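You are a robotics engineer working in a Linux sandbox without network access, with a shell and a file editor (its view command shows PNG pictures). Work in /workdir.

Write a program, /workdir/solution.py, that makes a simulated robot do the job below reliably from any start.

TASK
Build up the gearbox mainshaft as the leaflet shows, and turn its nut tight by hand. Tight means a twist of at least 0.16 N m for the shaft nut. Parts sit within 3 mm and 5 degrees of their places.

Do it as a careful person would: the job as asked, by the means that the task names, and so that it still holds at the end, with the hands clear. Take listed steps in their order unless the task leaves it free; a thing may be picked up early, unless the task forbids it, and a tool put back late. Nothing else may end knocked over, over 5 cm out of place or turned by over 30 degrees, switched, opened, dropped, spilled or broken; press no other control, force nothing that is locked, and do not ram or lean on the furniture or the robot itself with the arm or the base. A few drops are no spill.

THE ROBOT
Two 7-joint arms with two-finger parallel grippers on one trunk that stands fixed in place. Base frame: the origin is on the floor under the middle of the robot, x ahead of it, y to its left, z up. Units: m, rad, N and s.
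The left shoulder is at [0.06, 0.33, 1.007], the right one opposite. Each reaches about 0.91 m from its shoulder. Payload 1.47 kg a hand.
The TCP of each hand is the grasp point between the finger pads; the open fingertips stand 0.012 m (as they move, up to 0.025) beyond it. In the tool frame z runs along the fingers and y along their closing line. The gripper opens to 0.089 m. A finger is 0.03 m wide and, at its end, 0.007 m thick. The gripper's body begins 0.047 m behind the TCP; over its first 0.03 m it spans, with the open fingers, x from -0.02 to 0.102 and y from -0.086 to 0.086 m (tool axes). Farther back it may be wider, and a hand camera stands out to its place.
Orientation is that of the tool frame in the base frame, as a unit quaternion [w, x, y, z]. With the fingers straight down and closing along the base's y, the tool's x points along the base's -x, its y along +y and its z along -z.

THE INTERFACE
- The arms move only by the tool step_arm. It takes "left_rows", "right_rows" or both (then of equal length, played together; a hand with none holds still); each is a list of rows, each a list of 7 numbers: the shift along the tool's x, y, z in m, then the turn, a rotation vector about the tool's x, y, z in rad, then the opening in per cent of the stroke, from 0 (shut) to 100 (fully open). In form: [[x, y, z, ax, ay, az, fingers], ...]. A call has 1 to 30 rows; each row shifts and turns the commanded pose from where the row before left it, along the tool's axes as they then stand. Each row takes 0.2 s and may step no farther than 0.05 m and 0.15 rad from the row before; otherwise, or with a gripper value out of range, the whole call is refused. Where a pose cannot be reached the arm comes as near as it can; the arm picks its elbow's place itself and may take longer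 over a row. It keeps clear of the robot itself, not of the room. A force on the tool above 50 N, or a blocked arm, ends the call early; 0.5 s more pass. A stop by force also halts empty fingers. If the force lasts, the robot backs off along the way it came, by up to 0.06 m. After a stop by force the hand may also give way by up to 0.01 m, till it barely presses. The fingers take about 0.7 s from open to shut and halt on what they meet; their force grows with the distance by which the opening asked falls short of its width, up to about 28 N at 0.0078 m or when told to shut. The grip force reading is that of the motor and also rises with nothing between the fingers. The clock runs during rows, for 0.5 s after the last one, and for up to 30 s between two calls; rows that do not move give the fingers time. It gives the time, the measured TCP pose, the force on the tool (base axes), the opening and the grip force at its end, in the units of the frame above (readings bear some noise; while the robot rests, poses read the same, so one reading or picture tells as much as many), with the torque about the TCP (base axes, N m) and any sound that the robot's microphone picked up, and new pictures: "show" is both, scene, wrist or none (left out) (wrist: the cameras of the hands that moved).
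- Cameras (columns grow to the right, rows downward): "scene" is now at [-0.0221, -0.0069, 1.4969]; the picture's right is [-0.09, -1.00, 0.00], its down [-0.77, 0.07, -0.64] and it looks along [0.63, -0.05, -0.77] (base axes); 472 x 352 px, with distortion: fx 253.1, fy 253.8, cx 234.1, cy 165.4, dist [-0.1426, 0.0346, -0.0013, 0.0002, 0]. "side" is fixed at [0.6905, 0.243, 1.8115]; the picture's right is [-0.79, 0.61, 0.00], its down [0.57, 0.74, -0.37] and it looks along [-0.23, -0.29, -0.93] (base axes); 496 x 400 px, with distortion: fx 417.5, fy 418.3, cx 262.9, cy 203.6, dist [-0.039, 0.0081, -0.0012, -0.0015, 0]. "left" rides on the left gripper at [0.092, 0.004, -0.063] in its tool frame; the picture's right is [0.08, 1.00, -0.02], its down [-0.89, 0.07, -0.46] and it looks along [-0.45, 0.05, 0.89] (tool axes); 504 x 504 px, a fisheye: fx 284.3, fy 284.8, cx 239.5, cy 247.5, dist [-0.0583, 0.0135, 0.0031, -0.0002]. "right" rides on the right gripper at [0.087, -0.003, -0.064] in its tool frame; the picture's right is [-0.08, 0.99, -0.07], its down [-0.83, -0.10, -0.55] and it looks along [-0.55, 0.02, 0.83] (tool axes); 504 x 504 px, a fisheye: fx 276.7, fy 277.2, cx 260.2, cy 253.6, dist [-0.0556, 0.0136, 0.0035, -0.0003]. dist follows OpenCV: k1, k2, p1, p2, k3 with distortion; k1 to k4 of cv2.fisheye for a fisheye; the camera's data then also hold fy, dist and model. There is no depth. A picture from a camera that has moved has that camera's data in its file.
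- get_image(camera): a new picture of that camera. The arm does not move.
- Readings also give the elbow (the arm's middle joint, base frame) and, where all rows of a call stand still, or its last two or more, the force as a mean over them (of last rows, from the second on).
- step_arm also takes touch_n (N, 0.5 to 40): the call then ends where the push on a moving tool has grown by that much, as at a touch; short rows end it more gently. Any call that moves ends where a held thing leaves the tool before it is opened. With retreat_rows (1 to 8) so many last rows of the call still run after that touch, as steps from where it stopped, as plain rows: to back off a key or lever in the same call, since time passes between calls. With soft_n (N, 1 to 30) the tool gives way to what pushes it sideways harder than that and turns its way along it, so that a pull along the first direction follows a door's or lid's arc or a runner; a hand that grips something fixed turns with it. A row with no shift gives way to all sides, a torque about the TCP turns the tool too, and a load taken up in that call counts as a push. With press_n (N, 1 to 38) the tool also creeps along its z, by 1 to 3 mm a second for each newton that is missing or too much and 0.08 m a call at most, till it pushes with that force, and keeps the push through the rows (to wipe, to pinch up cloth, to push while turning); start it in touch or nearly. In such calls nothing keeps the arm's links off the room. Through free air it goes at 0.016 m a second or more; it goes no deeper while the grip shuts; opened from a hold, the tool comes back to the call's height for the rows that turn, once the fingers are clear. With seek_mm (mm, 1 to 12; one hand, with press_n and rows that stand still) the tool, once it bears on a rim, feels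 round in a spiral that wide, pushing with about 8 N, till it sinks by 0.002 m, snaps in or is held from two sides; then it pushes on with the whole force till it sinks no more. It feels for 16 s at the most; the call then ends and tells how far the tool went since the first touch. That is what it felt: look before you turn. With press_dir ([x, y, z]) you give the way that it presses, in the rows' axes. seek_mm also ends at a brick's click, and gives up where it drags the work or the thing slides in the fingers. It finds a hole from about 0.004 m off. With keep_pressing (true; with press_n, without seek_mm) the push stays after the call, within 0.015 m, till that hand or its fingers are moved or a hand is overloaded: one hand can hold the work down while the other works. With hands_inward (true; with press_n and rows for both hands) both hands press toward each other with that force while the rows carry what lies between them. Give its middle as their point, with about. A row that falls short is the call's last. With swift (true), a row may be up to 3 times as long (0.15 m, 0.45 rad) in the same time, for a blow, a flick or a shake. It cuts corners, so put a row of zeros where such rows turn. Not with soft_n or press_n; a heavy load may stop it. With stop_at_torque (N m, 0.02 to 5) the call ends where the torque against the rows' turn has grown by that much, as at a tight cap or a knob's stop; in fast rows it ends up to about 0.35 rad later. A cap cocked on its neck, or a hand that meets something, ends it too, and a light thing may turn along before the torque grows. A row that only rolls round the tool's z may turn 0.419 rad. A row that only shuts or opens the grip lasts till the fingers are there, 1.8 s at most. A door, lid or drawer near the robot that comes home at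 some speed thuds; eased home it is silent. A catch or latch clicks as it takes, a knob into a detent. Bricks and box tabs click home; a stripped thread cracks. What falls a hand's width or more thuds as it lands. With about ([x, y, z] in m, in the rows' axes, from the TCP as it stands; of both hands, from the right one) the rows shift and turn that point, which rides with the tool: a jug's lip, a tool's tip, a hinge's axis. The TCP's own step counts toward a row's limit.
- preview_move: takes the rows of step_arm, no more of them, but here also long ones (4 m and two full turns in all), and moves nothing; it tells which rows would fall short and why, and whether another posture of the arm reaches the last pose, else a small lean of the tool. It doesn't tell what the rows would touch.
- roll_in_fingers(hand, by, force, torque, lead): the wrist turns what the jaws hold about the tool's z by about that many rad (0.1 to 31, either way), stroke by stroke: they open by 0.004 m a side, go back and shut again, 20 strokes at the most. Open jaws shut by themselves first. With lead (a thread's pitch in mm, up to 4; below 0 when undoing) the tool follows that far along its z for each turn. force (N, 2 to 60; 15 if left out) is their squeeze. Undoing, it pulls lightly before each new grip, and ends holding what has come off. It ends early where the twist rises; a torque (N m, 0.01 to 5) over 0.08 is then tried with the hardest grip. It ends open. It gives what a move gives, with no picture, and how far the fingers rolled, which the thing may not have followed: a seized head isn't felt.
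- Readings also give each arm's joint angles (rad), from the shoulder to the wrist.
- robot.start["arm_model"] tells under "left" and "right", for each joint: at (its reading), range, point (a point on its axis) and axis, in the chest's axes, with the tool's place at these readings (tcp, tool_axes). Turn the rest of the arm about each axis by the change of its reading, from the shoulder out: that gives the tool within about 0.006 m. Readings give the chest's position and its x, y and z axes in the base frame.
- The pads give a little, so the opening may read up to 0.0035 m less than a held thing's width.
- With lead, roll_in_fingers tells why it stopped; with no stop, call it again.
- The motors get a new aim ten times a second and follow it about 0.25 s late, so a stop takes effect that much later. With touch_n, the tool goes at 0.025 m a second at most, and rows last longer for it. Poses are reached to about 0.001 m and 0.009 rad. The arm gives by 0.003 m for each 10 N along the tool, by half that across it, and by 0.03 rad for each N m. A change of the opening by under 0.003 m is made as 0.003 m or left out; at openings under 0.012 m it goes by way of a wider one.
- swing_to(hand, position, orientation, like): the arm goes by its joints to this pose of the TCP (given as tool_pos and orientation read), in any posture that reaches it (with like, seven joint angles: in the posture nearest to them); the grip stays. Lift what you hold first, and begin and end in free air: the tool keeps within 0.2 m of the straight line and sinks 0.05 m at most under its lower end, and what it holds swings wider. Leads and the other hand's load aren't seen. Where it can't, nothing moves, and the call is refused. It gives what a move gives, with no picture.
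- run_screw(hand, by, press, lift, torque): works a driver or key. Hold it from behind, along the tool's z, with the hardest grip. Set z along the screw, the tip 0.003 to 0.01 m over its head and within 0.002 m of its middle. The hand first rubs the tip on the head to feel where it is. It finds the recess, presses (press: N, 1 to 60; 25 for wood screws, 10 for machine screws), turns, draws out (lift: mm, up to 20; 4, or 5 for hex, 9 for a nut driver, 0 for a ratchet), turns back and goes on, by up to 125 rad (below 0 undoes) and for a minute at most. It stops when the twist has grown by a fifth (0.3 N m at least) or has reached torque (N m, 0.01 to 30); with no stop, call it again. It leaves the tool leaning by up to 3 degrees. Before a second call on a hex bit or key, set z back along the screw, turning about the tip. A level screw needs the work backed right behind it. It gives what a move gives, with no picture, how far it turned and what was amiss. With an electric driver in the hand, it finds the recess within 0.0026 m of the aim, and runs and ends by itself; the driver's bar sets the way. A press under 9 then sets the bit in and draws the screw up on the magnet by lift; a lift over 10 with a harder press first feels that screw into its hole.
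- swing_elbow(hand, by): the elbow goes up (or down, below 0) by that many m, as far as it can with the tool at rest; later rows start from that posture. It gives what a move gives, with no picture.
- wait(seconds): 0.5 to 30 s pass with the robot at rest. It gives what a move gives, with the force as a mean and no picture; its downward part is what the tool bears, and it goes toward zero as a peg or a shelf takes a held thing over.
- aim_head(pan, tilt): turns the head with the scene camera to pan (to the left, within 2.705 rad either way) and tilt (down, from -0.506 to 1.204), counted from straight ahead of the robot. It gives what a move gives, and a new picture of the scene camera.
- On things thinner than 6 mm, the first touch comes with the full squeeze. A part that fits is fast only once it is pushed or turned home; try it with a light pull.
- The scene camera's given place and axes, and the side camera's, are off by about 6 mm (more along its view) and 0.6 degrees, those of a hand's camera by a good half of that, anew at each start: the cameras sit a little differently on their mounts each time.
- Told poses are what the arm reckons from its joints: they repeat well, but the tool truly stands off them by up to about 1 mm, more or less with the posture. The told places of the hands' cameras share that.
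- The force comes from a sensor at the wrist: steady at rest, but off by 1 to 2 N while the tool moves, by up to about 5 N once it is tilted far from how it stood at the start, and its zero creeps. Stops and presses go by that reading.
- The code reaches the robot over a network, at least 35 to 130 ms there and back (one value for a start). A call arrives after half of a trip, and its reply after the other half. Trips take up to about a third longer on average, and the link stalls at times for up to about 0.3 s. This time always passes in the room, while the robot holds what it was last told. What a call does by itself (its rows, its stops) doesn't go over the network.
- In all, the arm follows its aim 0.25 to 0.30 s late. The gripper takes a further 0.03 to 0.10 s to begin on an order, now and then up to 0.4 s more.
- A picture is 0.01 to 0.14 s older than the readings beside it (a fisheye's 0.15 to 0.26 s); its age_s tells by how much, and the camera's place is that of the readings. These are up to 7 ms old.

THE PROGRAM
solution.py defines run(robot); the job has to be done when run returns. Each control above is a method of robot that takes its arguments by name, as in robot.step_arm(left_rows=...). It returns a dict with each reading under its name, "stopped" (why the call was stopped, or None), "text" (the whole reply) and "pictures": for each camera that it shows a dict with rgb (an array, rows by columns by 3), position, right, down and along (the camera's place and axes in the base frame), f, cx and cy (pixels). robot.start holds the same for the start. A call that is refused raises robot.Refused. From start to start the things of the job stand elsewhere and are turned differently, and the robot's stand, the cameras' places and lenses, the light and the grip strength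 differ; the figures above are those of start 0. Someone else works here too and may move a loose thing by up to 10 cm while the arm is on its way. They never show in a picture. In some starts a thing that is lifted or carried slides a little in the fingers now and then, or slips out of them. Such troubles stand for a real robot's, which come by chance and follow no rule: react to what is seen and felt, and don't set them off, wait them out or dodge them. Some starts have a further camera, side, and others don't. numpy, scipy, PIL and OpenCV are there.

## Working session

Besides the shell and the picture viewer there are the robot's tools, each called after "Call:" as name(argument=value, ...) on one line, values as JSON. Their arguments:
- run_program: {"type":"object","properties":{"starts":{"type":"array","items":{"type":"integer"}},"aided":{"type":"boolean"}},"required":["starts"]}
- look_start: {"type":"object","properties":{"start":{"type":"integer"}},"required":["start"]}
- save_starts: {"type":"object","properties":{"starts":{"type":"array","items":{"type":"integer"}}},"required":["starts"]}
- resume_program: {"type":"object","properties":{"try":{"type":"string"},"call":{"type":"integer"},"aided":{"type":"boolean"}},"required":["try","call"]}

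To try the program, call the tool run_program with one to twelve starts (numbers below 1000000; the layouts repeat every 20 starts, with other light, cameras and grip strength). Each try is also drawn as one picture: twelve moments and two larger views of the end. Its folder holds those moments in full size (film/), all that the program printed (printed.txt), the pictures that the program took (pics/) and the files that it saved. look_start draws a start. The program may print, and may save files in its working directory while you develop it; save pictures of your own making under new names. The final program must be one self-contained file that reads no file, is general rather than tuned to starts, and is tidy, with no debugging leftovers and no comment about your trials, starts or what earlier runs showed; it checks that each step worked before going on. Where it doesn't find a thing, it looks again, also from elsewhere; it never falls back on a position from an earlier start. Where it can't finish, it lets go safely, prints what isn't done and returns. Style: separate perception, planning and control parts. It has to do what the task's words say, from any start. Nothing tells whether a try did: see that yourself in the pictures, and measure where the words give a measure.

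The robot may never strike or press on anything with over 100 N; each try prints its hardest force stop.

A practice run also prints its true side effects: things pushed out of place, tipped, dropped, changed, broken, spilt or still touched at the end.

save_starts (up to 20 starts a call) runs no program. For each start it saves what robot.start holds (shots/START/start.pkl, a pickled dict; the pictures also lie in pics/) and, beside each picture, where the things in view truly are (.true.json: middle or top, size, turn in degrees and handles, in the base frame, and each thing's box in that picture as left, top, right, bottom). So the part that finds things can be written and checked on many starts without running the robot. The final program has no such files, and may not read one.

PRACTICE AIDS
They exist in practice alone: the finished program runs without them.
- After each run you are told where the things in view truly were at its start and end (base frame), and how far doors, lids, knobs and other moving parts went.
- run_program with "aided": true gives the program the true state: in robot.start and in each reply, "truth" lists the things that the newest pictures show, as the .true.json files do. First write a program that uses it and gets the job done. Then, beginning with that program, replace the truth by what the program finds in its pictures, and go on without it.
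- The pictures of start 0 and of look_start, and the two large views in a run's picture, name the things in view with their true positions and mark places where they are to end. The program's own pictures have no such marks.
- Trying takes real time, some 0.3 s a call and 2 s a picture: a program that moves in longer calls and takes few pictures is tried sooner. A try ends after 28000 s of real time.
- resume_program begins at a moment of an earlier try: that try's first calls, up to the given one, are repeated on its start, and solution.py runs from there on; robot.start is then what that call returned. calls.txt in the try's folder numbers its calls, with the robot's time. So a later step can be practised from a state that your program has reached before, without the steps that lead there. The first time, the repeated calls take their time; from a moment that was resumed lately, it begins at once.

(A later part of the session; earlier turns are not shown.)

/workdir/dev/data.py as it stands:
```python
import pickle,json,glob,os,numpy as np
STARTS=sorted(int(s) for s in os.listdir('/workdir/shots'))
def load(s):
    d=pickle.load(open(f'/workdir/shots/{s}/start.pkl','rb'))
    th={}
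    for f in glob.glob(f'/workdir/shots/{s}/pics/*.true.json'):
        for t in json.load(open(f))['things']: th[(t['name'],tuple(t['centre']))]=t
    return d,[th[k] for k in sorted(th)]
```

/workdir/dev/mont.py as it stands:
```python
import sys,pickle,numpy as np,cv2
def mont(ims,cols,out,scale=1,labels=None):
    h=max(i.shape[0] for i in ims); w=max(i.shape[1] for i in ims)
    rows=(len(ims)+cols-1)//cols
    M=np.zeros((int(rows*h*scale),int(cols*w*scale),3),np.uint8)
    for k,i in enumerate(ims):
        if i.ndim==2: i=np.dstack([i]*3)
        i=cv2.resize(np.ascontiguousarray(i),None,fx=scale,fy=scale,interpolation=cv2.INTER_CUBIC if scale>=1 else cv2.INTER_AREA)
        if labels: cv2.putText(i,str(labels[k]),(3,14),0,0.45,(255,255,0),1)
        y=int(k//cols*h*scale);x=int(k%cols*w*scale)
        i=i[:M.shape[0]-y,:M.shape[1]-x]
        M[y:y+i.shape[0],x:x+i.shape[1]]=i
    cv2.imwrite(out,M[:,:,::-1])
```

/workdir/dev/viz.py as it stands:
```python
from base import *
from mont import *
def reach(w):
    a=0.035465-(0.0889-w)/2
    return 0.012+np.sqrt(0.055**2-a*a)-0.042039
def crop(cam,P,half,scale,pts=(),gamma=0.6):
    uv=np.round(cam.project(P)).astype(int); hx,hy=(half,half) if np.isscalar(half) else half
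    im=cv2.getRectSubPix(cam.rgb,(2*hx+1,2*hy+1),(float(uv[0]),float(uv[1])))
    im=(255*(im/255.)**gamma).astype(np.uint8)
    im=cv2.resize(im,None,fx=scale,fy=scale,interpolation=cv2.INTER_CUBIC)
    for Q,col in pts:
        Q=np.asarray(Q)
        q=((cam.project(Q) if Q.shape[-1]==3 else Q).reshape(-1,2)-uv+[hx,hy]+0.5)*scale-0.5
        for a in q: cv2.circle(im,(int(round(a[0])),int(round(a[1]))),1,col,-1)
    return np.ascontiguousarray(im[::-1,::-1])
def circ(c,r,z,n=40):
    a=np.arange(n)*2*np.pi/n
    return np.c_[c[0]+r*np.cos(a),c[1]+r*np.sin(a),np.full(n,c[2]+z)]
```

```bash
cd /workdir && cat src/b_camera.py src/c_fit.py
```

```text
# ======================================================================================
# Perception
# ======================================================================================

COARSE_TO_FINE = (3.0, 3.0, 2.0, 2.0, 1.3, 1.3, 0.7, 0.7, 0.7, 0.7)     # blurs in pixels


class View:
    """A picture with its camera; a hand's picture also knows the tool's pose and opening."""

    def __init__(self, picture, tool=None, opening=None):
        self.rgb = np.ascontiguousarray(picture["rgb"])
        axes = np.array([picture["right"], picture["down"], picture["along"]], float).T
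        self.eye = self.told = Pose(np.array(picture["position"], float), turn(turn_vector(axes)))
        self.focal = np.array([picture["f"], picture.get("fy", picture["f"])])
        self.middle = np.array([picture["cx"], picture["cy"]])
        self.dist = np.array(picture.get("dist", np.zeros(5)), float)
        self.fisheye = picture.get("model") == "fisheye"
        self.tool, self.opening = tool, opening
        self._edges = {}

    def correct(self, lens):
        """Apply the camera's true pose, given in the axes of its told one."""
        self.eye = self.told @ lens
        return self

    def project(self, points):
        x, y, z = np.moveaxis(self.eye.inner(points), -1, 0)
        k = self.dist
        if self.fisheye:
            off_axis = np.hypot(x, y) + 1e-12
            angle = np.arctan2(off_axis, z)
            gain = angle * np.polyval([*k[3::-1], 1.0], angle ** 2) / off_axis
            u, v = x * gain, y * gain
        else:
            x, y = x / np.maximum(z, 1e-3), y / np.maximum(z, 1e-3)
            rr = x * x + y * y
            gain = np.polyval([k[4], k[1], k[0], 1.0], rr)
            u = x * gain + 2 * k[2] * x * y + k[3] * (rr + 2 * x * x)
            v = y * gain + 2 * k[3] * x * y + k[2] * (rr + 2 * y * y)
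        return np.stack([u, v], -1) * self.focal + self.middle

    @staticmethod
    def _read(image, pixels):
        grid = pixels.astype(np.float32).reshape(-1, pixels.shape[-2], 2)
        values = cv2.remap(image, grid, None, cv2.INTER_LINEAR)
        return values.reshape(pixels.shape[:-1] + image.shape[2:])

    def colours(self, points):
        """Logarithm of red, green and blue where the points appear."""
        return np.log(self._read(self.rgb, self.project(points)).astype(np.float32) + 10)

    def shows(self, points):
        """Which points are inside the picture and not behind the camera's own hand."""
        pixels = self.project(points)
        seen = ((pixels > 3) & (pixels < np.array(self.rgb.shape[1::-1]) - 4)).all(-1)
        seen &= unit(self.eye.inner(points))[..., 2] > np.cos(0.98)
        if self.tool is not None:
            start = self.tool.inner(self.eye.at)
            rays = self.tool.inner(points) - start + 1e-12
            for low, high in hand_boxes(self.opening):
                a, b = (low - start) / rays, (high - start) / rays
                enter, leave = np.minimum(a, b).max(-1), np.maximum(a, b).min(-1)
                seen &= (enter > np.minimum(leave, 1.0)) | (leave < 0)
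        return seen

    def edges(self, blur):
        """Thin edges at twice the resolution, as vectors of twice their normal's angle."""
        if not self._edges:
            image = np.log(self.rgb.astype(np.float32) + 25)
            image = cv2.resize(image, None, fx=2, fy=2, interpolation=cv2.INTER_CUBIC)
            image = cv2.GaussianBlur(image, (0, 0), 1.2)
            gx, gy = cv2.Sobel(image, -1, 1, 0) / 4, cv2.Sobel(image, -1, 0, 1) / 4
            a, b = (gx * gx - gy * gy).mean(2), 2 * (gx * gy).mean(2)
            power, angle = np.hypot(a, b), np.arctan2(b, a) / 2
            v, u = np.indices(power.shape, dtype=np.float32)
            weight = 1 / (power + 0.025 ** 2)
            for way in (1, -1):
                weight *= power >= cv2.remap(power, u + way * np.cos(angle),
                                             v + way * np.sin(angle), cv2.INTER_LINEAR)
            self._edges[0] = np.dstack([a * weight, b * weight])
        if blur not in self._edges:
            self._edges[blur] = cv2.GaussianBlur(self._edges[0], (0, 0), 2 * blur) * 5 * blur
        return self._edges[blur]

    def landmarks(self):
        """Rays, in the fisheye's axes, and descriptors of the salient spots in the room."""
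        spots, descriptors = cv2.SIFT_create(1500, contrastThreshold=0.015).detectAndCompute(self.rgb, None)
        pixels = (np.array([spot.pt for spot in spots]) - 0.25 - self.middle) / self.focal
        flat = cv2.fisheye.undistortPoints(pixels[None], np.eye(3), self.dist)[0]
        rays = unit(np.column_stack([flat, np.ones(len(flat))]))
        seen = self.shows(self.eye.outer(rays))
        return rays[seen], descriptors[seen]

    def edge_directions(self, points, tangents):
        along = self.project(points + 1e-4 * tangents) - self.project(points)
        doubled = 2 * np.arctan2(along[..., 1], along[..., 0])
        return -np.stack([np.cos(doubled), np.sin(doubled)], -1)

    def support(self, points, directions, blur):
        """Near 1 where an edge of that direction runs through a point, near 0 by chance."""
        found = self._read(self.edges(blur), self.project(points) * 2 + 0.5)
        return np.clip((found * directions).sum(-1), -1.0, 1.0)


def maximise(score, guess, spread, blurs=COARSE_TO_FINE, samples=200):
    """Cross-entropy search; score(trials, blur) rates many rows of parameters at once."""
    random = np.random.default_rng(0)
    best, scatter = np.array(guess, float), np.diag(spread)
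    for blur in blurs:
        trials = best + random.standard_normal((samples, len(best))) @ scatter.T
        trials[0] = best
        elite = trials[np.argsort(score(trials, blur))[-samples // 8:]] - best
        scatter = np.linalg.cholesky(elite.T @ elite / len(elite) + np.diag(spread) ** 2 * 1e-4)
        best = best + elite.mean(0)
    return best, float(score(best[None], blurs[-1])[0])


def straight_edges(lines, count=12):
    """Points and tangents along straight lines given by their ends."""
    lines = np.array(lines, float)
    points = np.linspace(lines[:, 0], lines[:, 1], count, axis=1).reshape(-1, 3)
    return points, np.repeat(unit(lines[:, 1] - lines[:, 0]), count, axis=0)


def shift_lens(lens, views):
    """Correct the place of a hand's camera by the edges of its own empty fingers."""
    outlines = []
    for view in views:
        lines = FINGER_EDGES + [0.0, view.opening / 2, finger_reach(view.opening)]
        points, tangents = straight_edges(view.tool.outer(np.vstack([lines, lines * [1, -1, 1]])))
        outlines.append((view.correct(lens), points, view.edge_directions(points, tangents)))

    def score(shifts, blur):
        return np.mean([view.support(points - shifts[:, None] @ view.eye.axes.T, directions, blur).mean(1)
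                        for view, points, directions in outlines], 0)

    return lens @ Pose(maximise(score, np.zeros(3), np.full(3, 5 * MM), samples=1500)[0])


def calibrate(views):
    """A hand camera's true pose: its fingers fix its place, landmarks seen twice its turn."""
    lens = shift_lens(Pose(np.zeros(3)), views[::2])
    tips = views[0].eye.inner(views[0].tool.at)
    pairs = []
    for (a, (rays_a, looks_a)), (b, (rays_b, looks_b)) in itertools.combinations(
            [(view, view.landmarks()) for view in views], 2):
        matches = [best for best, second in cv2.BFMatcher().knnMatch(looks_a, looks_b, 2)
                   if best.distance < 0.7 * second.distance]
        pairs.append((a.eye, b.eye, rays_a[[m.queryIdx for m in matches]], rays_b[[m.trainIdx for m in matches]]))

    def about_tips(twist):
        return Pose(tips - turn(twist) @ tips, turn(twist))

    def misses(twist):
        errors = [0.2 * twist]
        for eye_a, eye_b, rays_a, rays_b in pairs:
            a, b = eye_a @ about_tips(twist), eye_b @ about_tips(twist)
            errors.append(np.cross(rays_a @ a.axes.T, rays_b @ b.axes.T) @ unit(b.at - a.at))
        return np.concatenate(errors)

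    twist = least_squares(misses, np.zeros(3), loss="cauchy", f_scale=0.002).x
    return shift_lens(lens @ about_tips(twist), views[::2])


def ground_plan(middle, half_sizes, step):
    """A level grid of points round the middle; rows run along x and columns along y."""
    x, y = np.meshgrid(*(np.arange(-half, half, step) for half in half_sizes), indexing="ij")
    return np.stack([x, y, 0 * x], -1) + middle


def blueness(views, grid):
    """How much bluer than the bench each point of a ground plan looks, over all views."""
    total, count = 0.0, 0
    for view in views:
        seen = view.shows(grid)
        blue = view.colours(grid) @ [-0.5, -0.5, 1.0]
        if seen.any():
            total = total + seen * np.clip(blue - np.percentile(blue[seen], 60), 0.0, 0.4)
            count = count + seen
    return total / np.maximum(count, 1)


def spot_stand(views):
    """Rough place of the stand, by its blue base plate; None if there is none to see."""
    step = 4 * MM
    grid = ground_plan([0.6, 0.0, BENCH_HEIGHT + PLATE[2] / 2], (0.35, 0.55), step)
    blue = blueness(views, grid)
    size = int(2 * PLATE[0] / step)
    patch = cv2.blur(blue, (size, size)) - cv2.blur(blue, (2 * size, 2 * size))
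    return grid.reshape(-1, 3)[patch.argmax()] if patch.max() > 0.06 else None


def fit(thing, views, shift, scale=1e-7, tilt=1e-7, screens=(), blurs=COARSE_TO_FINE, samples=120):
    """Lay a thing's outline on the edges in the views; gives it moved, and its support.

    shift, scale and tilt say how far off it may be; screens are things that may cover it.
    """
    outlines = []
    for view in views:
        points, tangents = thing.outline(view.eye.at)
        seen = view.shows(points)
        for screen in screens:
            seen &= ~screen.hides(points, view.eye.at)
        if seen.mean() > 0.4:
            outlines.append((view, points[seen] - thing.at, view.edge_directions(points, tangents)[seen],
                             seen.mean() / np.sum((view.eye.at - thing.at) ** 2)))
    if not outlines:
        return thing, 0.0

    def score(trials, blur):
        maps = turn(trials[:, 4:] @ np.eye(2, 3)).transpose(0, 2, 1) * (1 + trials[:, 3, None, None])
        return np.average([view.support(thing.at + trials[:, None, :3] + points @ maps, directions, blur).mean(1)
                           for view, points, directions, _ in outlines], 0, [o[-1] for o in outlines])

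    spread = [*np.maximum(shift, 1e-7), scale, tilt, tilt]
    best, support = maximise(score, np.zeros(6), spread, blurs, samples)
    pose = Pose(thing.at + best[:3], turn([*best[4:], 0.0]) @ thing.pose.axes)
    return Thing(thing.shape, pose, thing.scale * (1 + best[3])), support


def find_plate(views, near):
    """Pose of the stand's base plate, its x axis pointing away from the robot."""
    grid = ground_plan(near, (0.12, 0.12), MM)
    mask = (cv2.blur(blueness(views, grid), (3, 3)) > 0.15).astype(np.uint8)
    patches = cv2.findContours(cv2.morphologyEx(mask, cv2.MORPH_OPEN, np.ones((7, 7))),
                               cv2.RETR_EXTERNAL, cv2.CHAIN_APPROX_NONE)[0]
    if not patches:
        return None
    (column, row), _, angle = cv2.minAreaRect(max(patches, key=cv2.contourArea))
    return Pose(grid[round(row), round(column)], turn(np.radians((45 - angle) % 90 - 45) * UP))


def find_leaflet(views, plate):
    """Points all over the bright sheet that leans behind the stand."""
    slope = np.array([np.cos(LEAFLET_SLOPE), 0.0, np.sin(LEAFLET_SLOPE)])
    corners = [(0.1, 1, 0), (0, 1, 0), (0, 0, 0), (0, -1, 0), (0.1, -1, 0)]
    border, tangents = straight_edges(list(zip(corners, corners[1:])))
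    inward = np.cross(UP, tangents)

    def on_sheet(trials, spots, inset=(0.0, 0.0)):
        x, y, skew, half_width = trials.T[..., None]
        up, across = spots[:, 0] + inset[0], spots[:, 1] * half_width + inset[1]
        return plate.outer(np.stack([x + skew * across, y + across, 0 * across], -1) + up[:, None] * slope)

    guess = np.array([0.11, 0.0, 0.0, 0.21])
    seen = [view.shows(on_sheet(guess[None], border)) for view in views]

    def score(trials, blur):
        inside, outside = (on_sheet(trials, border, way * blur * 4 * MM * inward.T) for way in (1, -1))
        return sum((np.clip((view.colours(inside) - view.colours(outside))[..., 0], -0.5, 0.5) * shown).mean(1)
                   for view, shown in zip(views, seen))

    best = maximise(score, guess, [0.03, 0.04, 0.06, 0.02], (8, 8, 5, 5) + COARSE_TO_FINE)[0]
    spots = np.array(list(itertools.product(np.arange(0, 1.6 * best[3], 12 * MM), np.linspace(-1.02, 1.02, 40))))
    return on_sheet(best[None], spots)[0]
```

```bash
cd /workdir && cat src/m_plan.py src/p_control.py
```

```text
# ======================================================================================
# Planning
# ======================================================================================

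CRUISE = 0.215          # TCP height over the bench that clears the shaft with any part held
HEADINGS = np.arange(-np.pi, np.pi, np.pi / 18)


class Arm:
    """Kinematics of one arm: which ways it can go, and in how easy a posture."""

    def __init__(self, start, side):
        model = start["arm_model"][side]
        chest = Pose(np.array(start["chest position"]), np.array(start["chest axes"]).T)
        self.side, self.sign = side, SIDES[side]
        self.zero, self.limits = np.array(model["at"]), np.array(model["range"])
        self.pivots = chest.outer(model["point"])
        self.hinges = unit(np.array(model["axis"]) @ chest.axes.T)
        self.tool = chest @ Pose(np.array(model["tcp"]), np.array(model["tool_axes"]).T)
        self.home = Pose(np.array([0.34, 0.55 * self.sign, 1.06]), attitude(1.3 * self.sign))
        self.home_joints = self.follow(np.array([[-0.5, -0.4, 0.0, 2.1, 0.0, 1.3, -2.4]]), [[self.home] * 6])[0][0]

    def _forward(self, joints):
        turns = turn((self.hinges * (joints - self.zero)[..., None]).reshape(-1, 3))
        axes, shift, pivots, hinges = np.eye(3)[None], np.zeros((len(joints), 3)), [], []
        for pivot, hinge, step in zip(self.pivots, self.hinges, turns.reshape(-1, 7, 3, 3).swapaxes(0, 1)):
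            pivots.append(axes @ pivot + shift)
            axes = axes @ step
            hinges.append(axes @ hinge)
            shift = pivots[-1] - axes @ pivot
        return axes @ self.tool.at + shift, axes @ self.tool.axes, np.stack(pivots, 1), np.stack(hinges, 1)

    def follow(self, joints, ways):
        """Joints at the ends of equally long ways, and the least margin met on each, in rad."""
        joints, ease = np.broadcast_to(joints, (len(ways), 7)), np.inf
        for poses in zip(*ways):
            places, attitudes = np.array([p.at for p in poses]), np.array([p.axes for p in poses])
            for _ in range(3):
                at, axes, pivots, hinges = self._forward(joints)
                error = np.hstack([places - at, turn_vector(attitudes @ axes.swapaxes(1, 2))])
                rates = np.dstack([np.cross(hinges, at[:, None] - pivots), hinges])
                step = rates @ np.linalg.solve(rates.swapaxes(1, 2) @ rates + 1e-5 * np.eye(6), error[..., None])
                joints = joints + np.clip(step[..., 0], -0.5, 0.5)
            margins = np.minimum(joints - EASY_JOINTS[:, 0], EASY_JOINTS[:, 1] - joints).min(1)
            off_shoulder = 5 * (apart(pivots[:, 5], pivots[:, 0]) - 0.18)
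            off_other_arm = 3 * (0.27 + self.sign * np.array([at[:, 1], pivots[:, 5, 1]])).min(0)
            arrived = np.where(np.linalg.norm(error, axis=1) < 0.005, 1.0, -1.0)
            ease = np.minimum(ease, np.min([margins, off_shoulder, off_other_arm, arrived], 0))
        return joints, ease

    def _bearing(self, pose):
        """Heading and lean; the heading counts from the last joint's gap, facing the shoulder."""
        heading = np.arctan2(-pose.axes[0, 1], pose.axes[1, 1])
        outward = np.arctan2(*(pose.at - self.pivots[0])[1::-1])
        return (outward + (heading - outward) % (self.sign * 2 * np.pi),
                np.arctan2(-pose.axes[2, 0], -pose.axes[2, 2]))

    def across(self, start, goal, count=None):
        """Poses on the straight way, with the wrist turning the way round that it can."""
        ends = np.array([[*pose.at, *self._bearing(pose)] for pose in (start, goal)])
        change = ends[1] - ends[0]
        count = count or int(max(np.linalg.norm(change[:3]) / 0.03, np.linalg.norm(change[3:]) / 0.13)) + 1
        return [Pose(row[:3], attitude(*row[3:])) for row in np.linspace(*ends, count + 1)[1:]]


EASY_JOINTS = np.array([(-2.8, 2.8), (-1.8, 1.8), (-2.8, 2.8), (0.65, 2.75), (-2.0, 2.0), (0.3, 2.9), (-2.85, 2.85)])


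def vantage(arm, joints, start, spot, twist, lean):
    """A pose for a look at the bench: at the spot, or as near to it as the arm gets with ease."""
    outward = unit((spot - arm.pivots[0]) * [1, 1, 0])
    axes = attitude(np.arctan2(outward[1], outward[0]) + arm.sign * twist, lean)
    poses = [Pose(spot - retreat * outward, axes) for retreat in np.arange(0.0, 0.3, 0.02)]
    ease = arm.follow(joints, [arm.across(start, pose, 14) for pose in poses])[1]
    return poses[np.argmax(np.minimum(ease, 0.05).round(2))]


LEANS = (0.0, 0.3, 0.63)
SPARE = 14 * MM         # how much wider than a part the fingers open for it


def grasp(part, heading, lean):
    """The tool's pose that holds a part.  At full lean the shaft passes in front of the palm."""
    reach = finger_reach(2 * part.radius - MM)
    past_palm = 16 * MM + 35 * MM * np.cos(lean) - (PALM + reach) * np.sin(lean)
    ahead = np.interp(lean, LEANS, [PAD, min(0.6 * part.height, 9 * MM), max(past_palm, 2 * MM)])
    corner = part.at + turn(heading * UP) @ [-ahead, 0.0, part.shape.hold]
    axes = attitude(heading, lean)
    return Pose(corner - axes @ [PAD, 0.0, reach], axes)


def clearance(tool, opening, obstacles):
    """Least distance between the hand and any of the points, counted up to 20 mm."""
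    boxes = np.vstack([hand_boxes(min(opening, STROKE)), CAMERA_BOXES])
    points = tool.inner(obstacles)
    points = points[((points > boxes.min((0, 1)) - 20 * MM) & (points < boxes.max((0, 1)) + 20 * MM)).all(1), None]
    outside = np.maximum(np.maximum(boxes[:, 0] - points, points - boxes[:, 1]), 0.0)
    return np.linalg.norm(outside, axis=-1).min(initial=20 * MM)


@dataclass(frozen=True)
class Carry:
    """How one hand takes a part and brings it to its target."""
    side: str
    lean: float
    pick_heading: float
    put_heading: float
    target: Thing
    cost: float


def easy_grasps(arm, part, lean, obstacles, cruise, count=8):
    """The best ways for an arm to stand at a part: cost, heading, pose above it, joints there."""
    options = []
    for heading in HEADINGS:
        tool = grasp(part, heading, lean)
        room = clearance(tool, 2 * part.radius + SPARE, obstacles)
        if room > 2.5 * MM:
            options.append((heading, tool, room))
    if not options:
        return []
    above = [tool.at_height(cruise) for _, tool, _ in options]
    joints, ease = arm.follow(arm.home_joints, [arm.across(arm.home, pose, 14) for pose in above])
    down = [arm.across(pose, tool, 4) for pose, (_, tool, _) in zip(above, options)]
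    ease = np.minimum(ease, arm.follow(joints, down)[1])
    rated = [(max(0.0, 1 - room / (10 * MM)) + max(0.0, 1 - e / 0.15) + 0.05 * abs(q[6] - arm.home_joints[6])
              + max(0.0, apart(part.at, arm.pivots[0]) - 0.55), heading, pose, q)
             for (heading, _, room), pose, q, e in zip(options, above, joints, ease) if e > 0]
    return sorted(rated, key=lambda option: option[0])[:count]


def plan_carry(arms, bench, part, target):
    """The best way to bring a part to its target in one grip; None if there is none."""
    cruise = bench.height + CRUISE
    obstacles = bench.obstacles(without=part)
    beneath = (apart(obstacles, target.at) < 45 * MM) & (obstacles[:, 2] < target.at[2] + 5 * MM)
    onto_shaft = apart(target.at, bench.shaft.at) < 5 * MM
    carries = []
    for arm, lean in itertools.product(arms, LEANS[:1] if onto_shaft and part.shape is NUT else LEANS):
        if any(carry.cost < lean for carry in carries):
            continue
        puts = easy_grasps(arm, target, lean, obstacles[~(beneath & onto_shaft)], cruise)
        pairs = list(itertools.product(easy_grasps(arm, part, lean, obstacles, cruise) if puts else [], puts))
        if pairs:
            ways = [arm.across(pick[2], put[2], 14) + arm.across(put[2], grasp(target, put[1], lean), 4)
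                    for pick, put in pairs]
            joints, ease = arm.follow([pick[3] for pick, _ in pairs], ways)
            carries += [Carry(arm.side, lean, pick[1], put[1], target,
                              lean + pick[0] + put[0] + max(0.0, 1 - e / 0.15) + 0.1 * abs(q[6] - pick[3][6]))
                        for (pick, put), q, e in zip(pairs, joints, ease) if e > 0]
    return min(carries, key=lambda carry: carry.cost, default=None)


def free_spots(bench, part):
    """Places on the bench where the part could lie, the roomiest and most central first."""
    spots = bench.plate.outer(ground_plan([-0.05, 0.0, 0.0], (0.09, 0.33), 0.03).reshape(-1, 3))
    room = apart(spots[:, None], bench.obstacles(without=part)[None]).min(1) - part.radius
    order = np.argsort(0.1 * abs(spots[:, 1]) - np.minimum(room, 0.04))
    return [Thing(part.shape, Pose(spots[i]), part.scale) for i in order if room[i] > 15 * MM]


def plan_step(arms, bench, part):
    """A carry to the shaft, or else to a spot from which one can go on to the shaft."""
    seat = bench.seated(part.shape)
    direct = plan_carry(arms, bench, part, seat)
    if direct:
        return direct
    without = replace(bench, loose=[other for other in bench.loose if other is not part])
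    for spot in free_spots(bench, part)[:12]:
        carry = plan_carry(arms, without, spot, seat) and plan_carry(arms, bench, part, spot)
        if carry:
            return carry
    return None


# ======================================================================================
# Control
# ======================================================================================


class Trouble(Exception):
    """A step did not work."""


class Slipped(Trouble):
    """The held part left the fingers."""


class Hand:
    """Moves one hand, keeps track of its commanded pose and checks what it is told."""

    def __init__(self, robot, side):
        self.robot, self.side = robot, side
        self.arm = Arm(robot.start, side)
        self._take(robot.start)
        self.aim, self.asked_opening = self.pose, self.opening
        self.holding = False
        self.lens = np.zeros(3)

    def _take(self, reply):
        def read(name):
            return np.array(reply[f"{self.side}_{name}"], float)

        self.reply = reply
        self.pose = Pose(read("tool_pos"), Rotation.from_quat(np.roll(read("orientation"), -1)).as_matrix())
        self.force, self.torque = read("contact_force"), read("wrist_torque")
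        self.joints, self.opening = read("joint angles"), float(read("grip_width"))

    def _call(self, control, **arguments):
        """Use a control that leaves the commanded pose where the hand ends."""
        self._take(control(**arguments))
        self.aim = self.pose
        if self.holding and self.opening < 5 * MM:
            self.holding = False
            raise Slipped("it slipped out of the fingers")
        return self.reply["stopped"]

    def _play(self, poses, **options):
        """Go through the poses, one to a row; gives the reason if it was stopped."""
        fingers = float(np.clip(100 * self.asked_opening / STROKE, 0, 100))
        for first in range(0, len(poses), 30):
            way = [self.aim] + poses[first:first + 30]
            steps = [a.inverse() @ b for a, b in zip(way, way[1:])]
            rows = [[*step.at.tolist(), *turn_vector(step.axes).tolist(), fingers] for step in steps]
            stopped = self._call(self.robot.step_arm, **{f"{self.side}_rows": rows}, **options)
            if stopped:
                return stopped
            if "press_n" not in options:
                lag = way[-1].inverse() @ self.pose
                twist = turn_vector(lag.axes)
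                if np.linalg.norm(lag.at) > 6 * MM or np.linalg.norm(twist) > 0.04:
                    return "out of reach"
                self.aim = way[-1] @ Pose(0.4 * lag.at, turn(0.4 * twist))
        return None

    def move(self, poses):
        """Go through free air."""
        stopped = self._play(poses)
        if stopped:
            raise Trouble(f"the {self.side} hand did not arrive ({stopped})")

    def travel(self, goal):
        self.move(self.arm.across(self.aim, goal))

    def go_home(self):
        """From above the work to the robot's side, into the posture that plans start from."""
        home = self.arm.home
        self._play(self.arm.across(self.aim, home))
        if abs(self.joints - self.arm.home_joints).max() > 0.1:
            self._call(self.robot.swing_to, hand=self.side, position=home.at.tolist(),
                       orientation=np.roll(Rotation.from_matrix(home.axes).as_quat(), 1).tolist(),
                       like=self.arm.home_joints.tolist())

    def view(self):
        """The picture of the last reply, from where the camera truly sits."""
        view = View(self.reply["pictures"][self.side], self.pose, self.opening)
        view.eye = view.eye.shifted(self.pose.axes @ self.lens)
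        return view

    def look(self):
        self._play([self.aim], show="wrist")
        return self.view()

    def go_straight(self, goal, stride=0.03):
        self.move(self.aim.steps_to(goal, stride))

    def feel_down(self, height, force=4.0, stride=3 * MM):
        """Sink to that TCP height; tells whether something was touched before."""
        line = self.aim
        stopped = self._play(line.steps_to(line.at_height(height), stride), touch_n=force)
        if stopped and "row's line" in stopped:
            self.aim = line.at_height(self.pose.at[2])
        return bool(stopped)

    def seek(self, width, force=6.0):
        """Feel round in a spiral till the held part sinks."""
        self._play([self.aim] * 2, press_n=force, seek_mm=width / MM, press_dir=(-UP @ self.aim.axes).tolist())

    def open(self, width):
        self.holding, self.asked_opening = False, min(width, STROKE)
        self._play([self.aim])

    def shut(self):
        self.asked_opening = 0.0
        self._play([self.aim] * 2)
        self.holding = self.opening > 5 * MM

    def screw(self, angle, pitch, torque):
        self.holding = False
        self._call(self.robot.roll_in_fingers, hand=self.side, by=angle, lead=pitch / MM, torque=torque)
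        self.asked_opening = self.opening
```

```bash
cd /workdir && cat dev/j2.py dev/debug.py dev/S.py
```

```text
SHAPES={s.name:s for s in LEAFLET_ORDER}
NOM={'large bearing':50.4,'large gear':75.95,'synchro ring':50.4,'synchro hub':56.25,'medium gear':55.55,'bronze spacer':33.9,'small gear':44.95,'small bearing':40.7,'shaft nut':34.15}
def things(T):
    T=[t for t in T if t['name'] in NOM]
    k=sum(t['size'][0] for t in T)*1e3/sum(NOM[t['name']] for t in T)
    z=np.mean([t['centre'][2]-SHAPES[t['name']].height*k/2 for t in T])
    return [Thing(SHAPES[t['name']],Pose(np.array([*t['centre'][:2],z])),k) for t in T]
def true(h,shape,near):
    T=[t for t in h.reply['truth'] if t['name']==shape.name] or [t for t in h.robot.get_image(camera='scene')['truth'] if t['name']==shape.name]
    return min(T,key=lambda t:np.linalg.norm(np.array(t['centre'])-near),default=None)
def report(h,part,held,tag):
    h.look();e=(h.pose@held).outer(part.height/2*UP);t=true(h,part.shape,e)
    if t:
        H=turn(h.arm._bearing(h.pose)[0]*UP)
        print('   ',tag,'err',(np.array(t['centre'])-e)@H*1e3,'tilt',t['tilt'],'F',h.force@H,'w',h.opening)
def run(robot):
    hands={s:Hand(robot,s) for s in SIDES}
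    for h in hands.values(): h.lens=lens_offset(h.view())[0]
    V=[h.view() for h in hands.values()]
    plate=find_plate(V,spot_stand(V+[View(robot.start['pictures']['scene'])])).at_height(BENCH_HEIGHT)
    for h in hands.values(): h.go_home()
    P=things(robot.start['truth']);VV={}
    for h in hands.values():
        VV[h.side]=[]
        for y,hd,lean in((0.40,0.5,0),(0.22,0.5,0),(0,0.5,.45),(0,1.2,0.2),(0,1.9,0)):
            h.travel(vantage(h.arm,h.joints,h.aim,plate.outer([0,y*h.arm.sign,CRUISE]),hd,lean));VV[h.side].append(h.look())
        h.go_home()
    V=VV['left']+VV['right'];plate=find_plate(V,plate.at+0.008*UP).at_height(P[0].at[2])
    shaft=fit(Thing(SHAFT,Pose(plate.at),P[0].scale),V,[.004,.004,0],blurs=(6,6,4,4)+COARSE_TO_FINE)[0]
    bias={s:fit(shaft,VV[s],[.001,.001,0])[0].at-shaft.at for s in SIDES};print('shaft',shaft.at*1e3,shaft.scale,{s:b*1e3 for s,b in bias.items()})
    plate=Pose(shaft.at,plate.axes)
    b=Bench(plate,find_leaflet(V,plate),shaft,P);cruise=b.height+CRUISE
    for it in range(20):
        if len(b.stack)==10: break
        shape=LEAFLET_ORDER[len(b.stack)]
        part=[p for p in b.loose if p.shape is shape][0]
        c=plan_step([h.arm for h in hands.values()],b,part);h=hands[c.side]
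        print('=====',shape.name,c.side,c.lean,round(c.pick_heading,2),round(c.put_heading,2),'call',len(SPY.log))
        try:
            g=grasp(part,c.pick_heading,c.lean);h.asked_opening=min(STROKE,2*part.radius+SPARE)
            h.travel(g.at_height(cruise));moved=False
            for z in(cruise-g.at[2],0.09,0.035):
                h.go_straight(g.shifted(z*UP));h.look();t=true(h,shape,part.at)
                if t and apart(t['centre'],part.at)>0.002:
                    print('MOVED at',z,t,part.at);b.loose.remove(part);b.loose.append(Thing(shape,Pose(np.array([*t['centre'][:2],b.height])),part.scale));moved=True;break
            if not moved:
                F=h.force
                if h.feel_down(g.at[2],stride=0.005): print('touched early',h.pose.at[2]-g.at[2])
                h.shut();held=h.pose.inverse()@part.pose;held=Pose(held.at*[1,0,1],held.axes)
                print('    w',h.opening,'under',(2*part.radius-h.opening)*1e3,'F',h.force-F,'pos',(h.pose.at-g.at)*1e3)
                report(h,part,held,'shut')
                h.go_straight(h.aim.at_height(cruise));report(h,part,held,'lifted')
                on=c.target.at[2]>b.height+0.01
                A=attitude(c.put_heading,c.lean);put=Pose(c.target.at+bias[c.side]-A@held.at,A)
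                h.travel(put.at_height(cruise))
                h.go_straight(put.shifted(((b.height+shaft.height-c.target.at[2])*on+0.006)*UP),0.015);report(h,part,held,'over');F=h.force
                for k in range(9):
                    z0=h.pose.at[2];h.feel_down(put.at[2]-0.004);gap=h.pose.at[2]-put.at[2]
                    print('    gap',(h.pose.at-put.at)*1e3,h.force-F);report(h,part,held,'touch')
                    if gap<0.0015 or shape is NUT: break
                    if z0-h.pose.at[2]<0.001: h.seek(0.004);print('    seek',(h.pose.at-put.at)*1e3,h.force-F)
                if shape is NUT and on:
                    for k in range(3):
                        h.screw(31,0.0015,0.25);print('    screw',(h.pose.at-put.at)*1e3,h.joints,{k:v for k,v in h.reply.items() if not k.startswith(('left_','right_','chest','text','truth'))});report(h,part,held,'screwed')
                        if h.reply['stopped']: break
                h.open(2*part.radius+SPARE);report(h,part,held,'open')
                b.loose.remove(part);(b.stack if on else b.loose).append(c.target)
                h.go_straight(h.aim.shifted(0.05*UP));h.look()
        except Slipped as e:
            print('SLIP',h.pose.at);h.open(STROKE);h.go_straight(h.aim.at_height(cruise));h.look();h.go_home()
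            T=[t for t in robot.get_image(camera='scene')['truth'] if t['name']==shape.name and all(np.linalg.norm(np.array(t['centre'])-o.at)>0.008 for o in b.stack+b.loose if o is not part and o.shape is shape)];print(T)
            b.loose.remove(part)
            if apart(T[0]['centre'],shaft.at)<0.01: b.stack.append(b.seated(shape))
            else: b.loose.append(Thing(shape,Pose(np.array([*T[0]['centre'][:2],b.height])),part.scale))
            continue
        h.go_straight(h.aim.at_height(cruise));h.look();h.go_home()
    for t in robot.get_image(camera='scene')['truth']: print(t['name'],(np.array(t['centre'])-shaft.at)*1e3,t['tilt'])


# ---- practice wrapper
import pickle as _pk, traceback as _tb, time as _tm
class _Spy:
    def __init__(s, robot):
        s._r = robot; s.start = robot.start; s.Refused = robot.Refused; s.log = [("start", {}, robot.start)]
    def __getattr__(s, name):
        f = getattr(s._r, name)
        def g(**kw):
            r = f(**kw); s.log.append((name, kw, r))
            if r.get("stopped"): print("      [%d %.0fs] %s" % (len(s.log) - 1, r.get("clock", 0), r["stopped"][:150]))
            elif name not in ("step_arm", "get_image", "swing_to"): print("      [%d] %s" % (len(s.log) - 1, r["text"].split("head pan")[-1][:400]))
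            if "sound" in r["text"] or "heard" in r["text"]: print("      [%d]" % (len(s.log) - 1), [l for l in r["text"].split("\n") if "sound" in l or "heard" in l])
            return r
        return g
_run = run
_out = open("out.txt", "w"); _print = print
def print(*a): _print(*a, file=_out, flush=True)
np.set_printoptions(precision=2, suppress=True, linewidth=170)
def run(robot):
    global SPY
    SPY = _Spy(robot)
    try: _run(SPY)
    except Exception: _print(_tb.format_exc()[-900:])
    print("calls", len(SPY.log), "clock", [l[2]["clock"] for l in SPY.log if "clock" in l[2]][-1], "cpu", round(_tm.process_time()))
    _pk.dump(SPY.log, open("log.pkl", "wb"))
import glob as _g,sys as _s
for _f in sorted(_g.glob('/workdir/src/[a-y]*.py')): exec(compile(open(_f).read(),_f,'exec'))
np.set_printoptions(precision=2,suppress=True,linewidth=170)
import pickle,time
from mont import mont
from viz import crop
from data import load,STARTS
def toolpose(d,side):
    q=d[side+'_orientation'];return Pose(np.array(d[side+'_tool_pos']),Rotation.from_quat([*q[1:],q[0]]).as_matrix())
def startviews(d):
    V=[View(d['pictures']['scene'])]
    for side in SIDES:
        v=View(d['pictures'][side],toolpose(d,side),d[side+'_grip_width']);v.correct(shift_lens(Pose(np.zeros(3)),[v]));V.append(v)
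    return V
import os
SHAPES={s.name:s for s in LEAFLET_ORDER}
NOM={'large bearing':50.4,'large gear':75.95,'synchro ring':50.4,'synchro hub':56.25,'medium gear':55.55,'bronze spacer':33.9,'small gear':44.95,'small bearing':40.7,'shaft nut':34.15}
def runlog(name):
    return pickle.load(open(_g.glob(f'/workdir/runs/{name}/log.pkl')[0],'rb'))
def logviews(L,full=True):
    V=[]
    for i,(n,kw,r) in enumerate(L):
        for s in SIDES:
            if s in (r.get('pictures') or {}) and s+'_tool_pos' in r:
                v=View(r['pictures'][s],toolpose(r,s),r[s+'_grip_width']);v.side=s;v.truth=r.get('truth');v.call=i;v.shut=i>0 and kw[s+'_rows'][-1][6]==0;V.append(v)
    for s in SIDES:
        vs=[v for v in V if v.side==s];lens=calibrate(vs[:6]) if full else shift_lens(Pose(np.zeros(3)),vs[:1])
        for v in vs: v.correct(lens);v.lens=lens
    return V
def trueshaft(L):
    P=things(L[0][2]['truth']);c=np.mean([t['centre'] for t in L[-1][2]['truth'] if t['name'] in NOM],0)
    return Thing(SHAFT,Pose(np.array([c[0],c[1],P[0].at[2]])),P[0].scale)
AIDED=['012_start2']+['013_start%d'%s for s in(0,4,6,15,16,18)]
def things(T):
    T=[t for t in T if t['name'] in NOM]
    k=sum(t['size'][0] for t in T)*1e3/sum(NOM[t['name']] for t in T)
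    z=np.mean([t['centre'][2]-SHAPES[t['name']].height*k/2 for t in T])
    return [Thing(SHAPES[t['name']],Pose(np.array([*t['centre'][:2],z])),k) for t in T]
def show(v,th,half=None,size=300,pts=True,gamma=0.7):
    c=th.pose.outer([0,0,th.height/2]);half=int(280*(half or max(th.radius,th.height/2)*1.35)/np.linalg.norm(c-v.eye.at))
    return crop(v,c,half,size/(2*half+1),[(th.outline(v.eye.at)[0],(255,0,0))] if pts else [],gamma)
def old_views():
    L=pickle.load(open('/workdir/runs/006_start0/log.pkl','rb'));d,T=load(0);V=[]
    lens={s:lens_offset(View(d['pictures'][s],toolpose(d,s),d[s+'_grip_width']))[0] for s in SIDES}
    for l in L:
        v=View(l[1],Pose(l[2],l[3]),l[5]);v.eye=v.eye.shifted(l[3]@lens[l[4]]);v.side=l[4];v.tag=l[0];V.append(v)
    return V
def hough(pairs,rs,zs,blur=0.7,n=48):
    H=np.zeros((len(zs),len(rs)));W=H+0
    U,T=circle(1,0,n)
    P=rs[None,:,None,None]*U+zs[:,None,None,None]*UP
    for th,v in pairs:
        Q=th.pose.outer(P*th.scale);seen=v.shows(Q)&~th.hides(Q,v.eye.at)
        H+=(v.support(Q,v.edge_directions(Q,T),blur)*seen).sum(-1);W+=seen.sum(-1)
    return H/(W+0.05*n*len(pairs)),W/n/len(pairs)
def houghpic(H,rs,zs,k):
    im=cv2.applyColorMap(np.clip(H*330,0,255).astype(np.uint8)[::-1],cv2.COLORMAP_INFERNO)[...,::-1]
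    im=cv2.resize(im,None,fx=k,fy=k,interpolation=cv2.INTER_NEAREST)
    for i,r in enumerate(rs*1e3):
        if abs(r/5-round(r/5))<1e-3: im[::4,i*k+k//2]=200;cv2.putText(im,'%d'%round(r),(i*k,im.shape[0]-4),0,.4,(0,255,0))
    for i,z in enumerate(zs[::-1]*1e3):
        if abs(z/5-round(z/5))<1e-3: im[i*k+k//2,::4]=200;cv2.putText(im,'%d'%round(z),(0,i*k),0,.4,(0,255,0))
    return im
def peaks(H,W,rs,zs,th=0.25):
    from scipy.ndimage import maximum_filter
    return [(round(rs[j]*1e3,2).item(),round(zs[i]*1e3,2).item(),round(H[i,j],2).item(),round(W[i,j],1).item()) for i,j in zip(*np.nonzero((H==maximum_filter(H,7))&(H>th)))]
def resting(V,sh,maxd=0.33):
    """(thing, view) for parts lying on the bench, by truth"""
    out=[]
    for v in V:
        for t in v.truth or []:
            if t['name'] in NOM and t['tilt']==0 and abs(t['foot_top_z'][0]-sh.at[2])<0.002:
                th=Thing(SHAPES[t['name']],Pose(np.array([*t['centre'][:2],sh.at[2]])),sh.scale)
                if np.linalg.norm(th.at-v.eye.at)<maxd and v.shows(th.skin()).mean()>0.6 and not sh.hides(th.skin(),v.eye.at).any() and (not v.shut or apart(th.at,v.tool.at)<.03): out.append((th,v))
    return out
```

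```bash
cd /workdir && cat dev/t20.py dev/t18.py dev/viz.py dev/mont.py dev/data.py dev/calls.py; ls runs; ls runs/013_start0; cat runs/013_start0/out.txt | head -60
```

```text
from S import *
# residual of each close view, as an image-plane shift, regressed on tool-frame offset
rows=[]
for name in AIDED:
    L=runlog(name);sh=trueshaft(L);V=logviews(L,0)
    for th,v in resting(V,sh,0.2)+[(sh,v) for v in V[2:12] if apart(v.tool.at,sh.at)<.03]:
        if apart(th.at,v.tool.at)>0.03: continue
        c=th.at+th.height*UP*(0.85 if th is sh else 1)
        a,s=fit(th,[v],[.0015,.0015,.0015]);d=unit(c-v.eye.at)
        rows.append((name,v.side,th.shape.name,(a.at-th.at)*1e3,d,v.tool.axes,np.linalg.norm(c-v.tool.at),s));v._edges={}
pickle.dump(rows,open('res.pkl','wb'))
for k in list(NOM)+['shaft']:
  for lo,hi in((0,.3),(.3,.6),(.6,.8),(.8,1)):
    R=[r for r in rows if r[2]==k and lo<-r[4][2]<=hi]
    if len(R)>2:
        e=np.array([[r[3]@np.cross(r[4],r[5][:,1]),r[3]@r[5][:,1],r[3]@r[4],r[7]] for r in R]);print(k,lo,len(R),np.median(e,0),e.std(0))
from S import *
TIP=Shape('tip',0,0,[(11.8,105,120),(9.3,120,147),(9,147,160.3)],[(11.9, 119.8), (9.4, 123.5), (9.1, 146.7), (8.5, 160.2)])
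for name in AIDED:
    L=runlog(name);sh=trueshaft(L)
    for full in(0,1):
        t=time.time();V=logviews(L,full);o=[]
        for side in SIDES:
            vs=[v for v in V if v.side==side][1:6]
            a,sa=fit(sh,vs,[.002]*3);b,sb=fit(Thing(TIP,sh.pose,sh.scale),vs[2:],[.002]*3)
            o+=[np.degrees(turn_vector(vs[0].lens.axes)) if full else '',((a.at-sh.at)*1e3).round(1),round(sa,2),((b.at-sh.at)*1e3).round(1),round(sb,2),'|']
        print(name[9:],full,*o)
from base import *
from mont import *
def reach(w):
    a=0.035465-(0.0889-w)/2
    return 0.012+np.sqrt(0.055**2-a*a)-0.042039
def crop(cam,P,half,scale,pts=(),gamma=0.6):
    uv=np.round(cam.project(P)).astype(int); hx,hy=(half,half) if np.isscalar(half) else half
    im=cv2.getRectSubPix(cam.rgb,(2*hx+1,2*hy+1),(float(uv[0]),float(uv[1])))
    im=(255*(im/255.)**gamma).astype(np.uint8)
    im=cv2.resize(im,None,fx=scale,fy=scale,interpolation=cv2.INTER_CUBIC)
    for Q,col in pts:
        Q=np.asarray(Q)
        q=((cam.project(Q) if Q.shape[-1]==3 else Q).reshape(-1,2)-uv+[hx,hy]+0.5)*scale-0.5
        for a in q: cv2.circle(im,(int(round(a[0])),int(round(a[1]))),1,col,-1)
    return np.ascontiguousarray(im[::-1,::-1])
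def circ(c,r,z,n=40):
    a=np.arange(n)*2*np.pi/n
    return np.c_[c[0]+r*np.cos(a),c[1]+r*np.sin(a),np.full(n,c[2]+z)]
import sys,pickle,numpy as np,cv2
def mont(ims,cols,out,scale=1,labels=None):
    h=max(i.shape[0] for i in ims); w=max(i.shape[1] for i in ims)
    rows=(len(ims)+cols-1)//cols
    M=np.zeros((int(rows*h*scale),int(cols*w*scale),3),np.uint8)
    for k,i in enumerate(ims):
        if i.ndim==2: i=np.dstack([i]*3)
        i=cv2.resize(np.ascontiguousarray(i),None,fx=scale,fy=scale,interpolation=cv2.INTER_CUBIC if scale>=1 else cv2.INTER_AREA)
        if labels: cv2.putText(i,str(labels[k]),(3,14),0,0.45,(255,255,0),1)
        y=int(k//cols*h*scale);x=int(k%cols*w*scale)
        i=i[:M.shape[0]-y,:M.shape[1]-x]
        M[y:y+i.shape[0],x:x+i.shape[1]]=i
    cv2.imwrite(out,M[:,:,::-1])
import pickle,json,glob,os,numpy as np
STARTS=sorted(int(s) for s in os.listdir('/workdir/shots'))
def load(s):
    d=pickle.load(open(f'/workdir/shots/{s}/start.pkl','rb'))
    th={}
    for f in glob.glob(f'/workdir/shots/{s}/pics/*.true.json'):
        for t in json.load(open(f))['things']: th[(t['name'],tuple(t['centre']))]=t
    return d,[th[k] for k in sorted(th)]
from S import *
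import sys
L=runlog(sys.argv[1]);a,b=int(sys.argv[2]),int(sys.argv[3])
for i,(n,kw,r) in list(enumerate(L))[a:b+1]:
    side=kw.get('hand') or ('left' if 'left_rows' in kw else 'right')
    if 'clock' not in r: print(i,n,kw);continue
    print(i,n[:6],{k:(len(v) if 'rows' in k else v) for k,v in kw.items() if k not in('position','orientation','like','press_dir')},r['clock'],np.array(r[side+'_tool_pos'])*1e3,'F',r[side+'_contact_force'],'T',r[side+'_wrist_torque'],'w',r[side+'_grip_width'],np.array(r[side+'_joint angles']) if len(sys.argv)>4 else '',r['text'].split('head pan')[-1][24:90])
002_start0
004_start0
005_start0
006_start0
007_start0
008_start0
009_start0
009_start1
010_start0
010_start2
010_start3
011_start2
012_start2
013_start0
013_start15
013_start16
013_start18
013_start4
013_start6
calls.txt
film
film.png
log.pkl
out.txt
pics
printed.txt
solution.py
shaft [ 613.81 -116.87  741.27] 0.9905612159926483 {'left': array([0.6 , 0.13, 0.  ]), 'right': array([-0.56, -0.04,  0.  ])}
===== large bearing left 0.63 0.87 -0.0 call 29
    w 0.0495 under 0.028062519029745103 F [ 0.  -0.6  0.4] pos [ 0.07 -0.28 -0.06]
    shut err [ 0.    0.29 -0.4 ] tilt 0 F [-0.34 -0.68  0.4 ] w 0.0495
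    lifted err [ 0.27  0.39 -0.52] tilt 0 F [ 0.18 -0.37 -1.5 ] w 0.0495
    over err [-0.12 -0.29 -0.2 ] tilt 0 F [ 0.1  0.  -1.3] w 0.0495
      [44 91s] stopped in row 18 (left hand): the force on the tool changed by as much as was asked; the commanded pose now lies on the row's line, as far along as t
    gap [ 0.41  0.85 90.69] [-0.1 -0.4  0.2]
    touch err [-0.62 -0.73 -0.1 ] tilt 4 F [ 0.3 -0.4 -0.9] w 0.0495
      [46 94s] stopped in row 8 (left hand): the force on the tool changed by as much as was asked; the commanded pose now lies on the row's line, as far along as th
    gap [-0.09  0.65 73.89] [-0.5 -0.1 -0.1]
    touch err [-0.37 -0.73  0.32] tilt 3 F [-2.2  0.9 -0.7] w 0.0495
      [48 96s] stopped in row 4 (left hand): the force on the tool changed by as much as was asked; the commanded pose now lies on the row's line, as far along as th
    gap [ 0.01  0.45 68.39] [-0.6  0.   0.1]
    touch err [-0.32 -0.73  0.3 ] tilt 2 F [ 0.1 -0.2 -1.1] w 0.0495
      [50 102s] stopped in row 24 (left hand): the force on the tool changed by as much as was asked; the commanded pose now lies on the row's line, as far along as t
    gap [-0.19  0.15  4.59] [ 0.   0.  -0.1]
    touch err [-0.22 -0.4   0.2 ] tilt 2 F [-0.   0.1 -0.3] w 0.0495
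      [52 104s] stopped in row 3 (left hand): the force on the tool changed by as much as was asked; the commanded pose now lies on the row's line, as far along as th
    gap [-0.19  0.35  4.09] [-0.8  0.2  0.7]
    touch err [-0.2  -0.63 -0.41] tilt 1 F [-1.1  0.3 -0.8] w 0.0495
      [54 111s] stopped in row 2 (left hand): it sank and bears again, or is held from two sides; the commanded pose is now the measured one
    seek [-0.79  0.85 -0.31] [ 0.3 -0.9  2.6]
      [55 112s] stopped in row 2 (left hand): the force on the tool changed by as much as was asked; the commanded pose now lies on the row's line, as far along as th
    gap [-0.89  0.85 -0.21] [ 0.3 -0.7  2.2]
    touch err [-0.5  -0.2  -0.11] tilt 0 F [ 0.3 -0.6  0.8] w 0.0491
    open err [-0.6  -0.2  -0.11] tilt 0 F [ 0.4 -0.6  0.4] w 0.0636
===== large gear right 0.63 -1.22 -0.52 call 64
    w 0.0749 under 0.3826550289252051 F [0.4 0.  0.2] pos [-0.37  0.4   0.15]
    shut err [0.13 0.31 0.2 ] tilt 0 F [-0.75 -0.9   1.1 ] w 0.0749
    lifted err [ 0.39  0.31 -0.18] tilt 0 F [-0.09  0.03 -3.7 ] w 0.0749
    over err [0.38 0.59 0.81] tilt 0 F [ 0.05 -0.09 -3.8 ] w 0.0749
      [79 149s] stopped in row 21 (right hand): the force on the tool changed by as much as was asked; the commanded pose now lies on the row's line, as far along as 
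    gap [-0.52 -0.49 63.72] [ 0.2  0.6 -0.1]
    touch err [-0.25  1.04  0.1 ] tilt 0 F [ 1.74  0.19 -3.3 ] w 0.0749
      [81 153s] stopped in row 6 (right hand): the force on the tool changed by as much as was asked; the commanded pose now lies on the row's line, as far along as t
    gap [-0.62 -0.29 50.82] [ 3.5 -0.5 -0.8]
    touch err [0.26 0.38 0.21] tilt 0 F [ 3.16  1.12 -4.3 ] w 0.0749
      [83 155s] stopped in row 4 (right hand): the force on the tool changed by as much as was asked; the commanded pose now lies on the row's line, as far along as t
    gap [-0.42  0.11 44.72] [ 3.2  0.  -0.2]
    touch err [-0.19  0.73  0.3 ] tilt 0 F [ 2.7  -0.29 -3.6 ] w 0.0749
      [85 157s] stopped in row 3 (right hand): the force on the tool changed by as much as was asked; the commanded pose now lies on the row's line, as far along as t
    gap [-0.72 -0.19 40.52] [ 3.6  0.1 -1.3]
    touch err [-0.03  1.05  0.3 ] tilt 0 F [ 2.91  0.75 -4.7 ] w 0.0749
      [87 159s] stopped in row 3 (right hand): the force on the tool changed by as much as was asked; the commanded pose now lies on the row's line, as far along as t
    gap [-0.52  0.01 39.02] [ 3.4  0.1 -0.4]
    touch err [-0.15  0.87 -0.  ] tilt 0 F [ 2.73  0.06 -3.4 ] w 0.0749
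      [89 161s] stopped in row 3 (right hand): the force on the tool changed by as much as was asked; the commanded pose now lies on the row's line, as far along as t
    gap [-0.62 -0.09 36.82] [ 3.6 -0.1 -0.8]
    touch err [-0.06  0.92  0.3 ] tilt 0 F [ 3.04  0.13 -3.7 ] w 0.0749
      [91 164s] stopped in row 5 (right hand): the force on the tool changed by as much as was asked; the commanded pose now lies on the row's line, as far along as t
    gap [-0.32  0.11 27.92] [ 3.1 -0.3 -0.4]
    touch err [-0.27  0.68  0.1 ] tilt 0 F [ 2.84 -0.33 -3.7 ] w 0.0749
      [93 166s] stopped in row 7 (right hand): the force on the tool changed by as much as was asked; the commanded pose now lies on the row's line, as far along as t
    gap [-0.72  0.01 12.42] [ 3.3 -0.3 -0.7]
    touch err [0.02 0.97 0.4 ] tilt 0 F [ 3.05 -0.1  -4.8 ] w 0.0749
      [95 169s] stopped in row 5 (right hand): the force on the tool changed by as much as was asked; the commanded pose now lies on the row's line, as far along as t
    gap [-0.92 -0.09  5.42] [ 2.8 -1.1 -0.5]
    touch err [ 0.13  1.15 -0.41] tilt 0 F [ 2.97 -0.95 -3.3 ] w 0.0749
    open err [ 1.39  1.13 -5.31] tilt 0 F [-0.14  0.04  0.2 ] w 0.0885
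```

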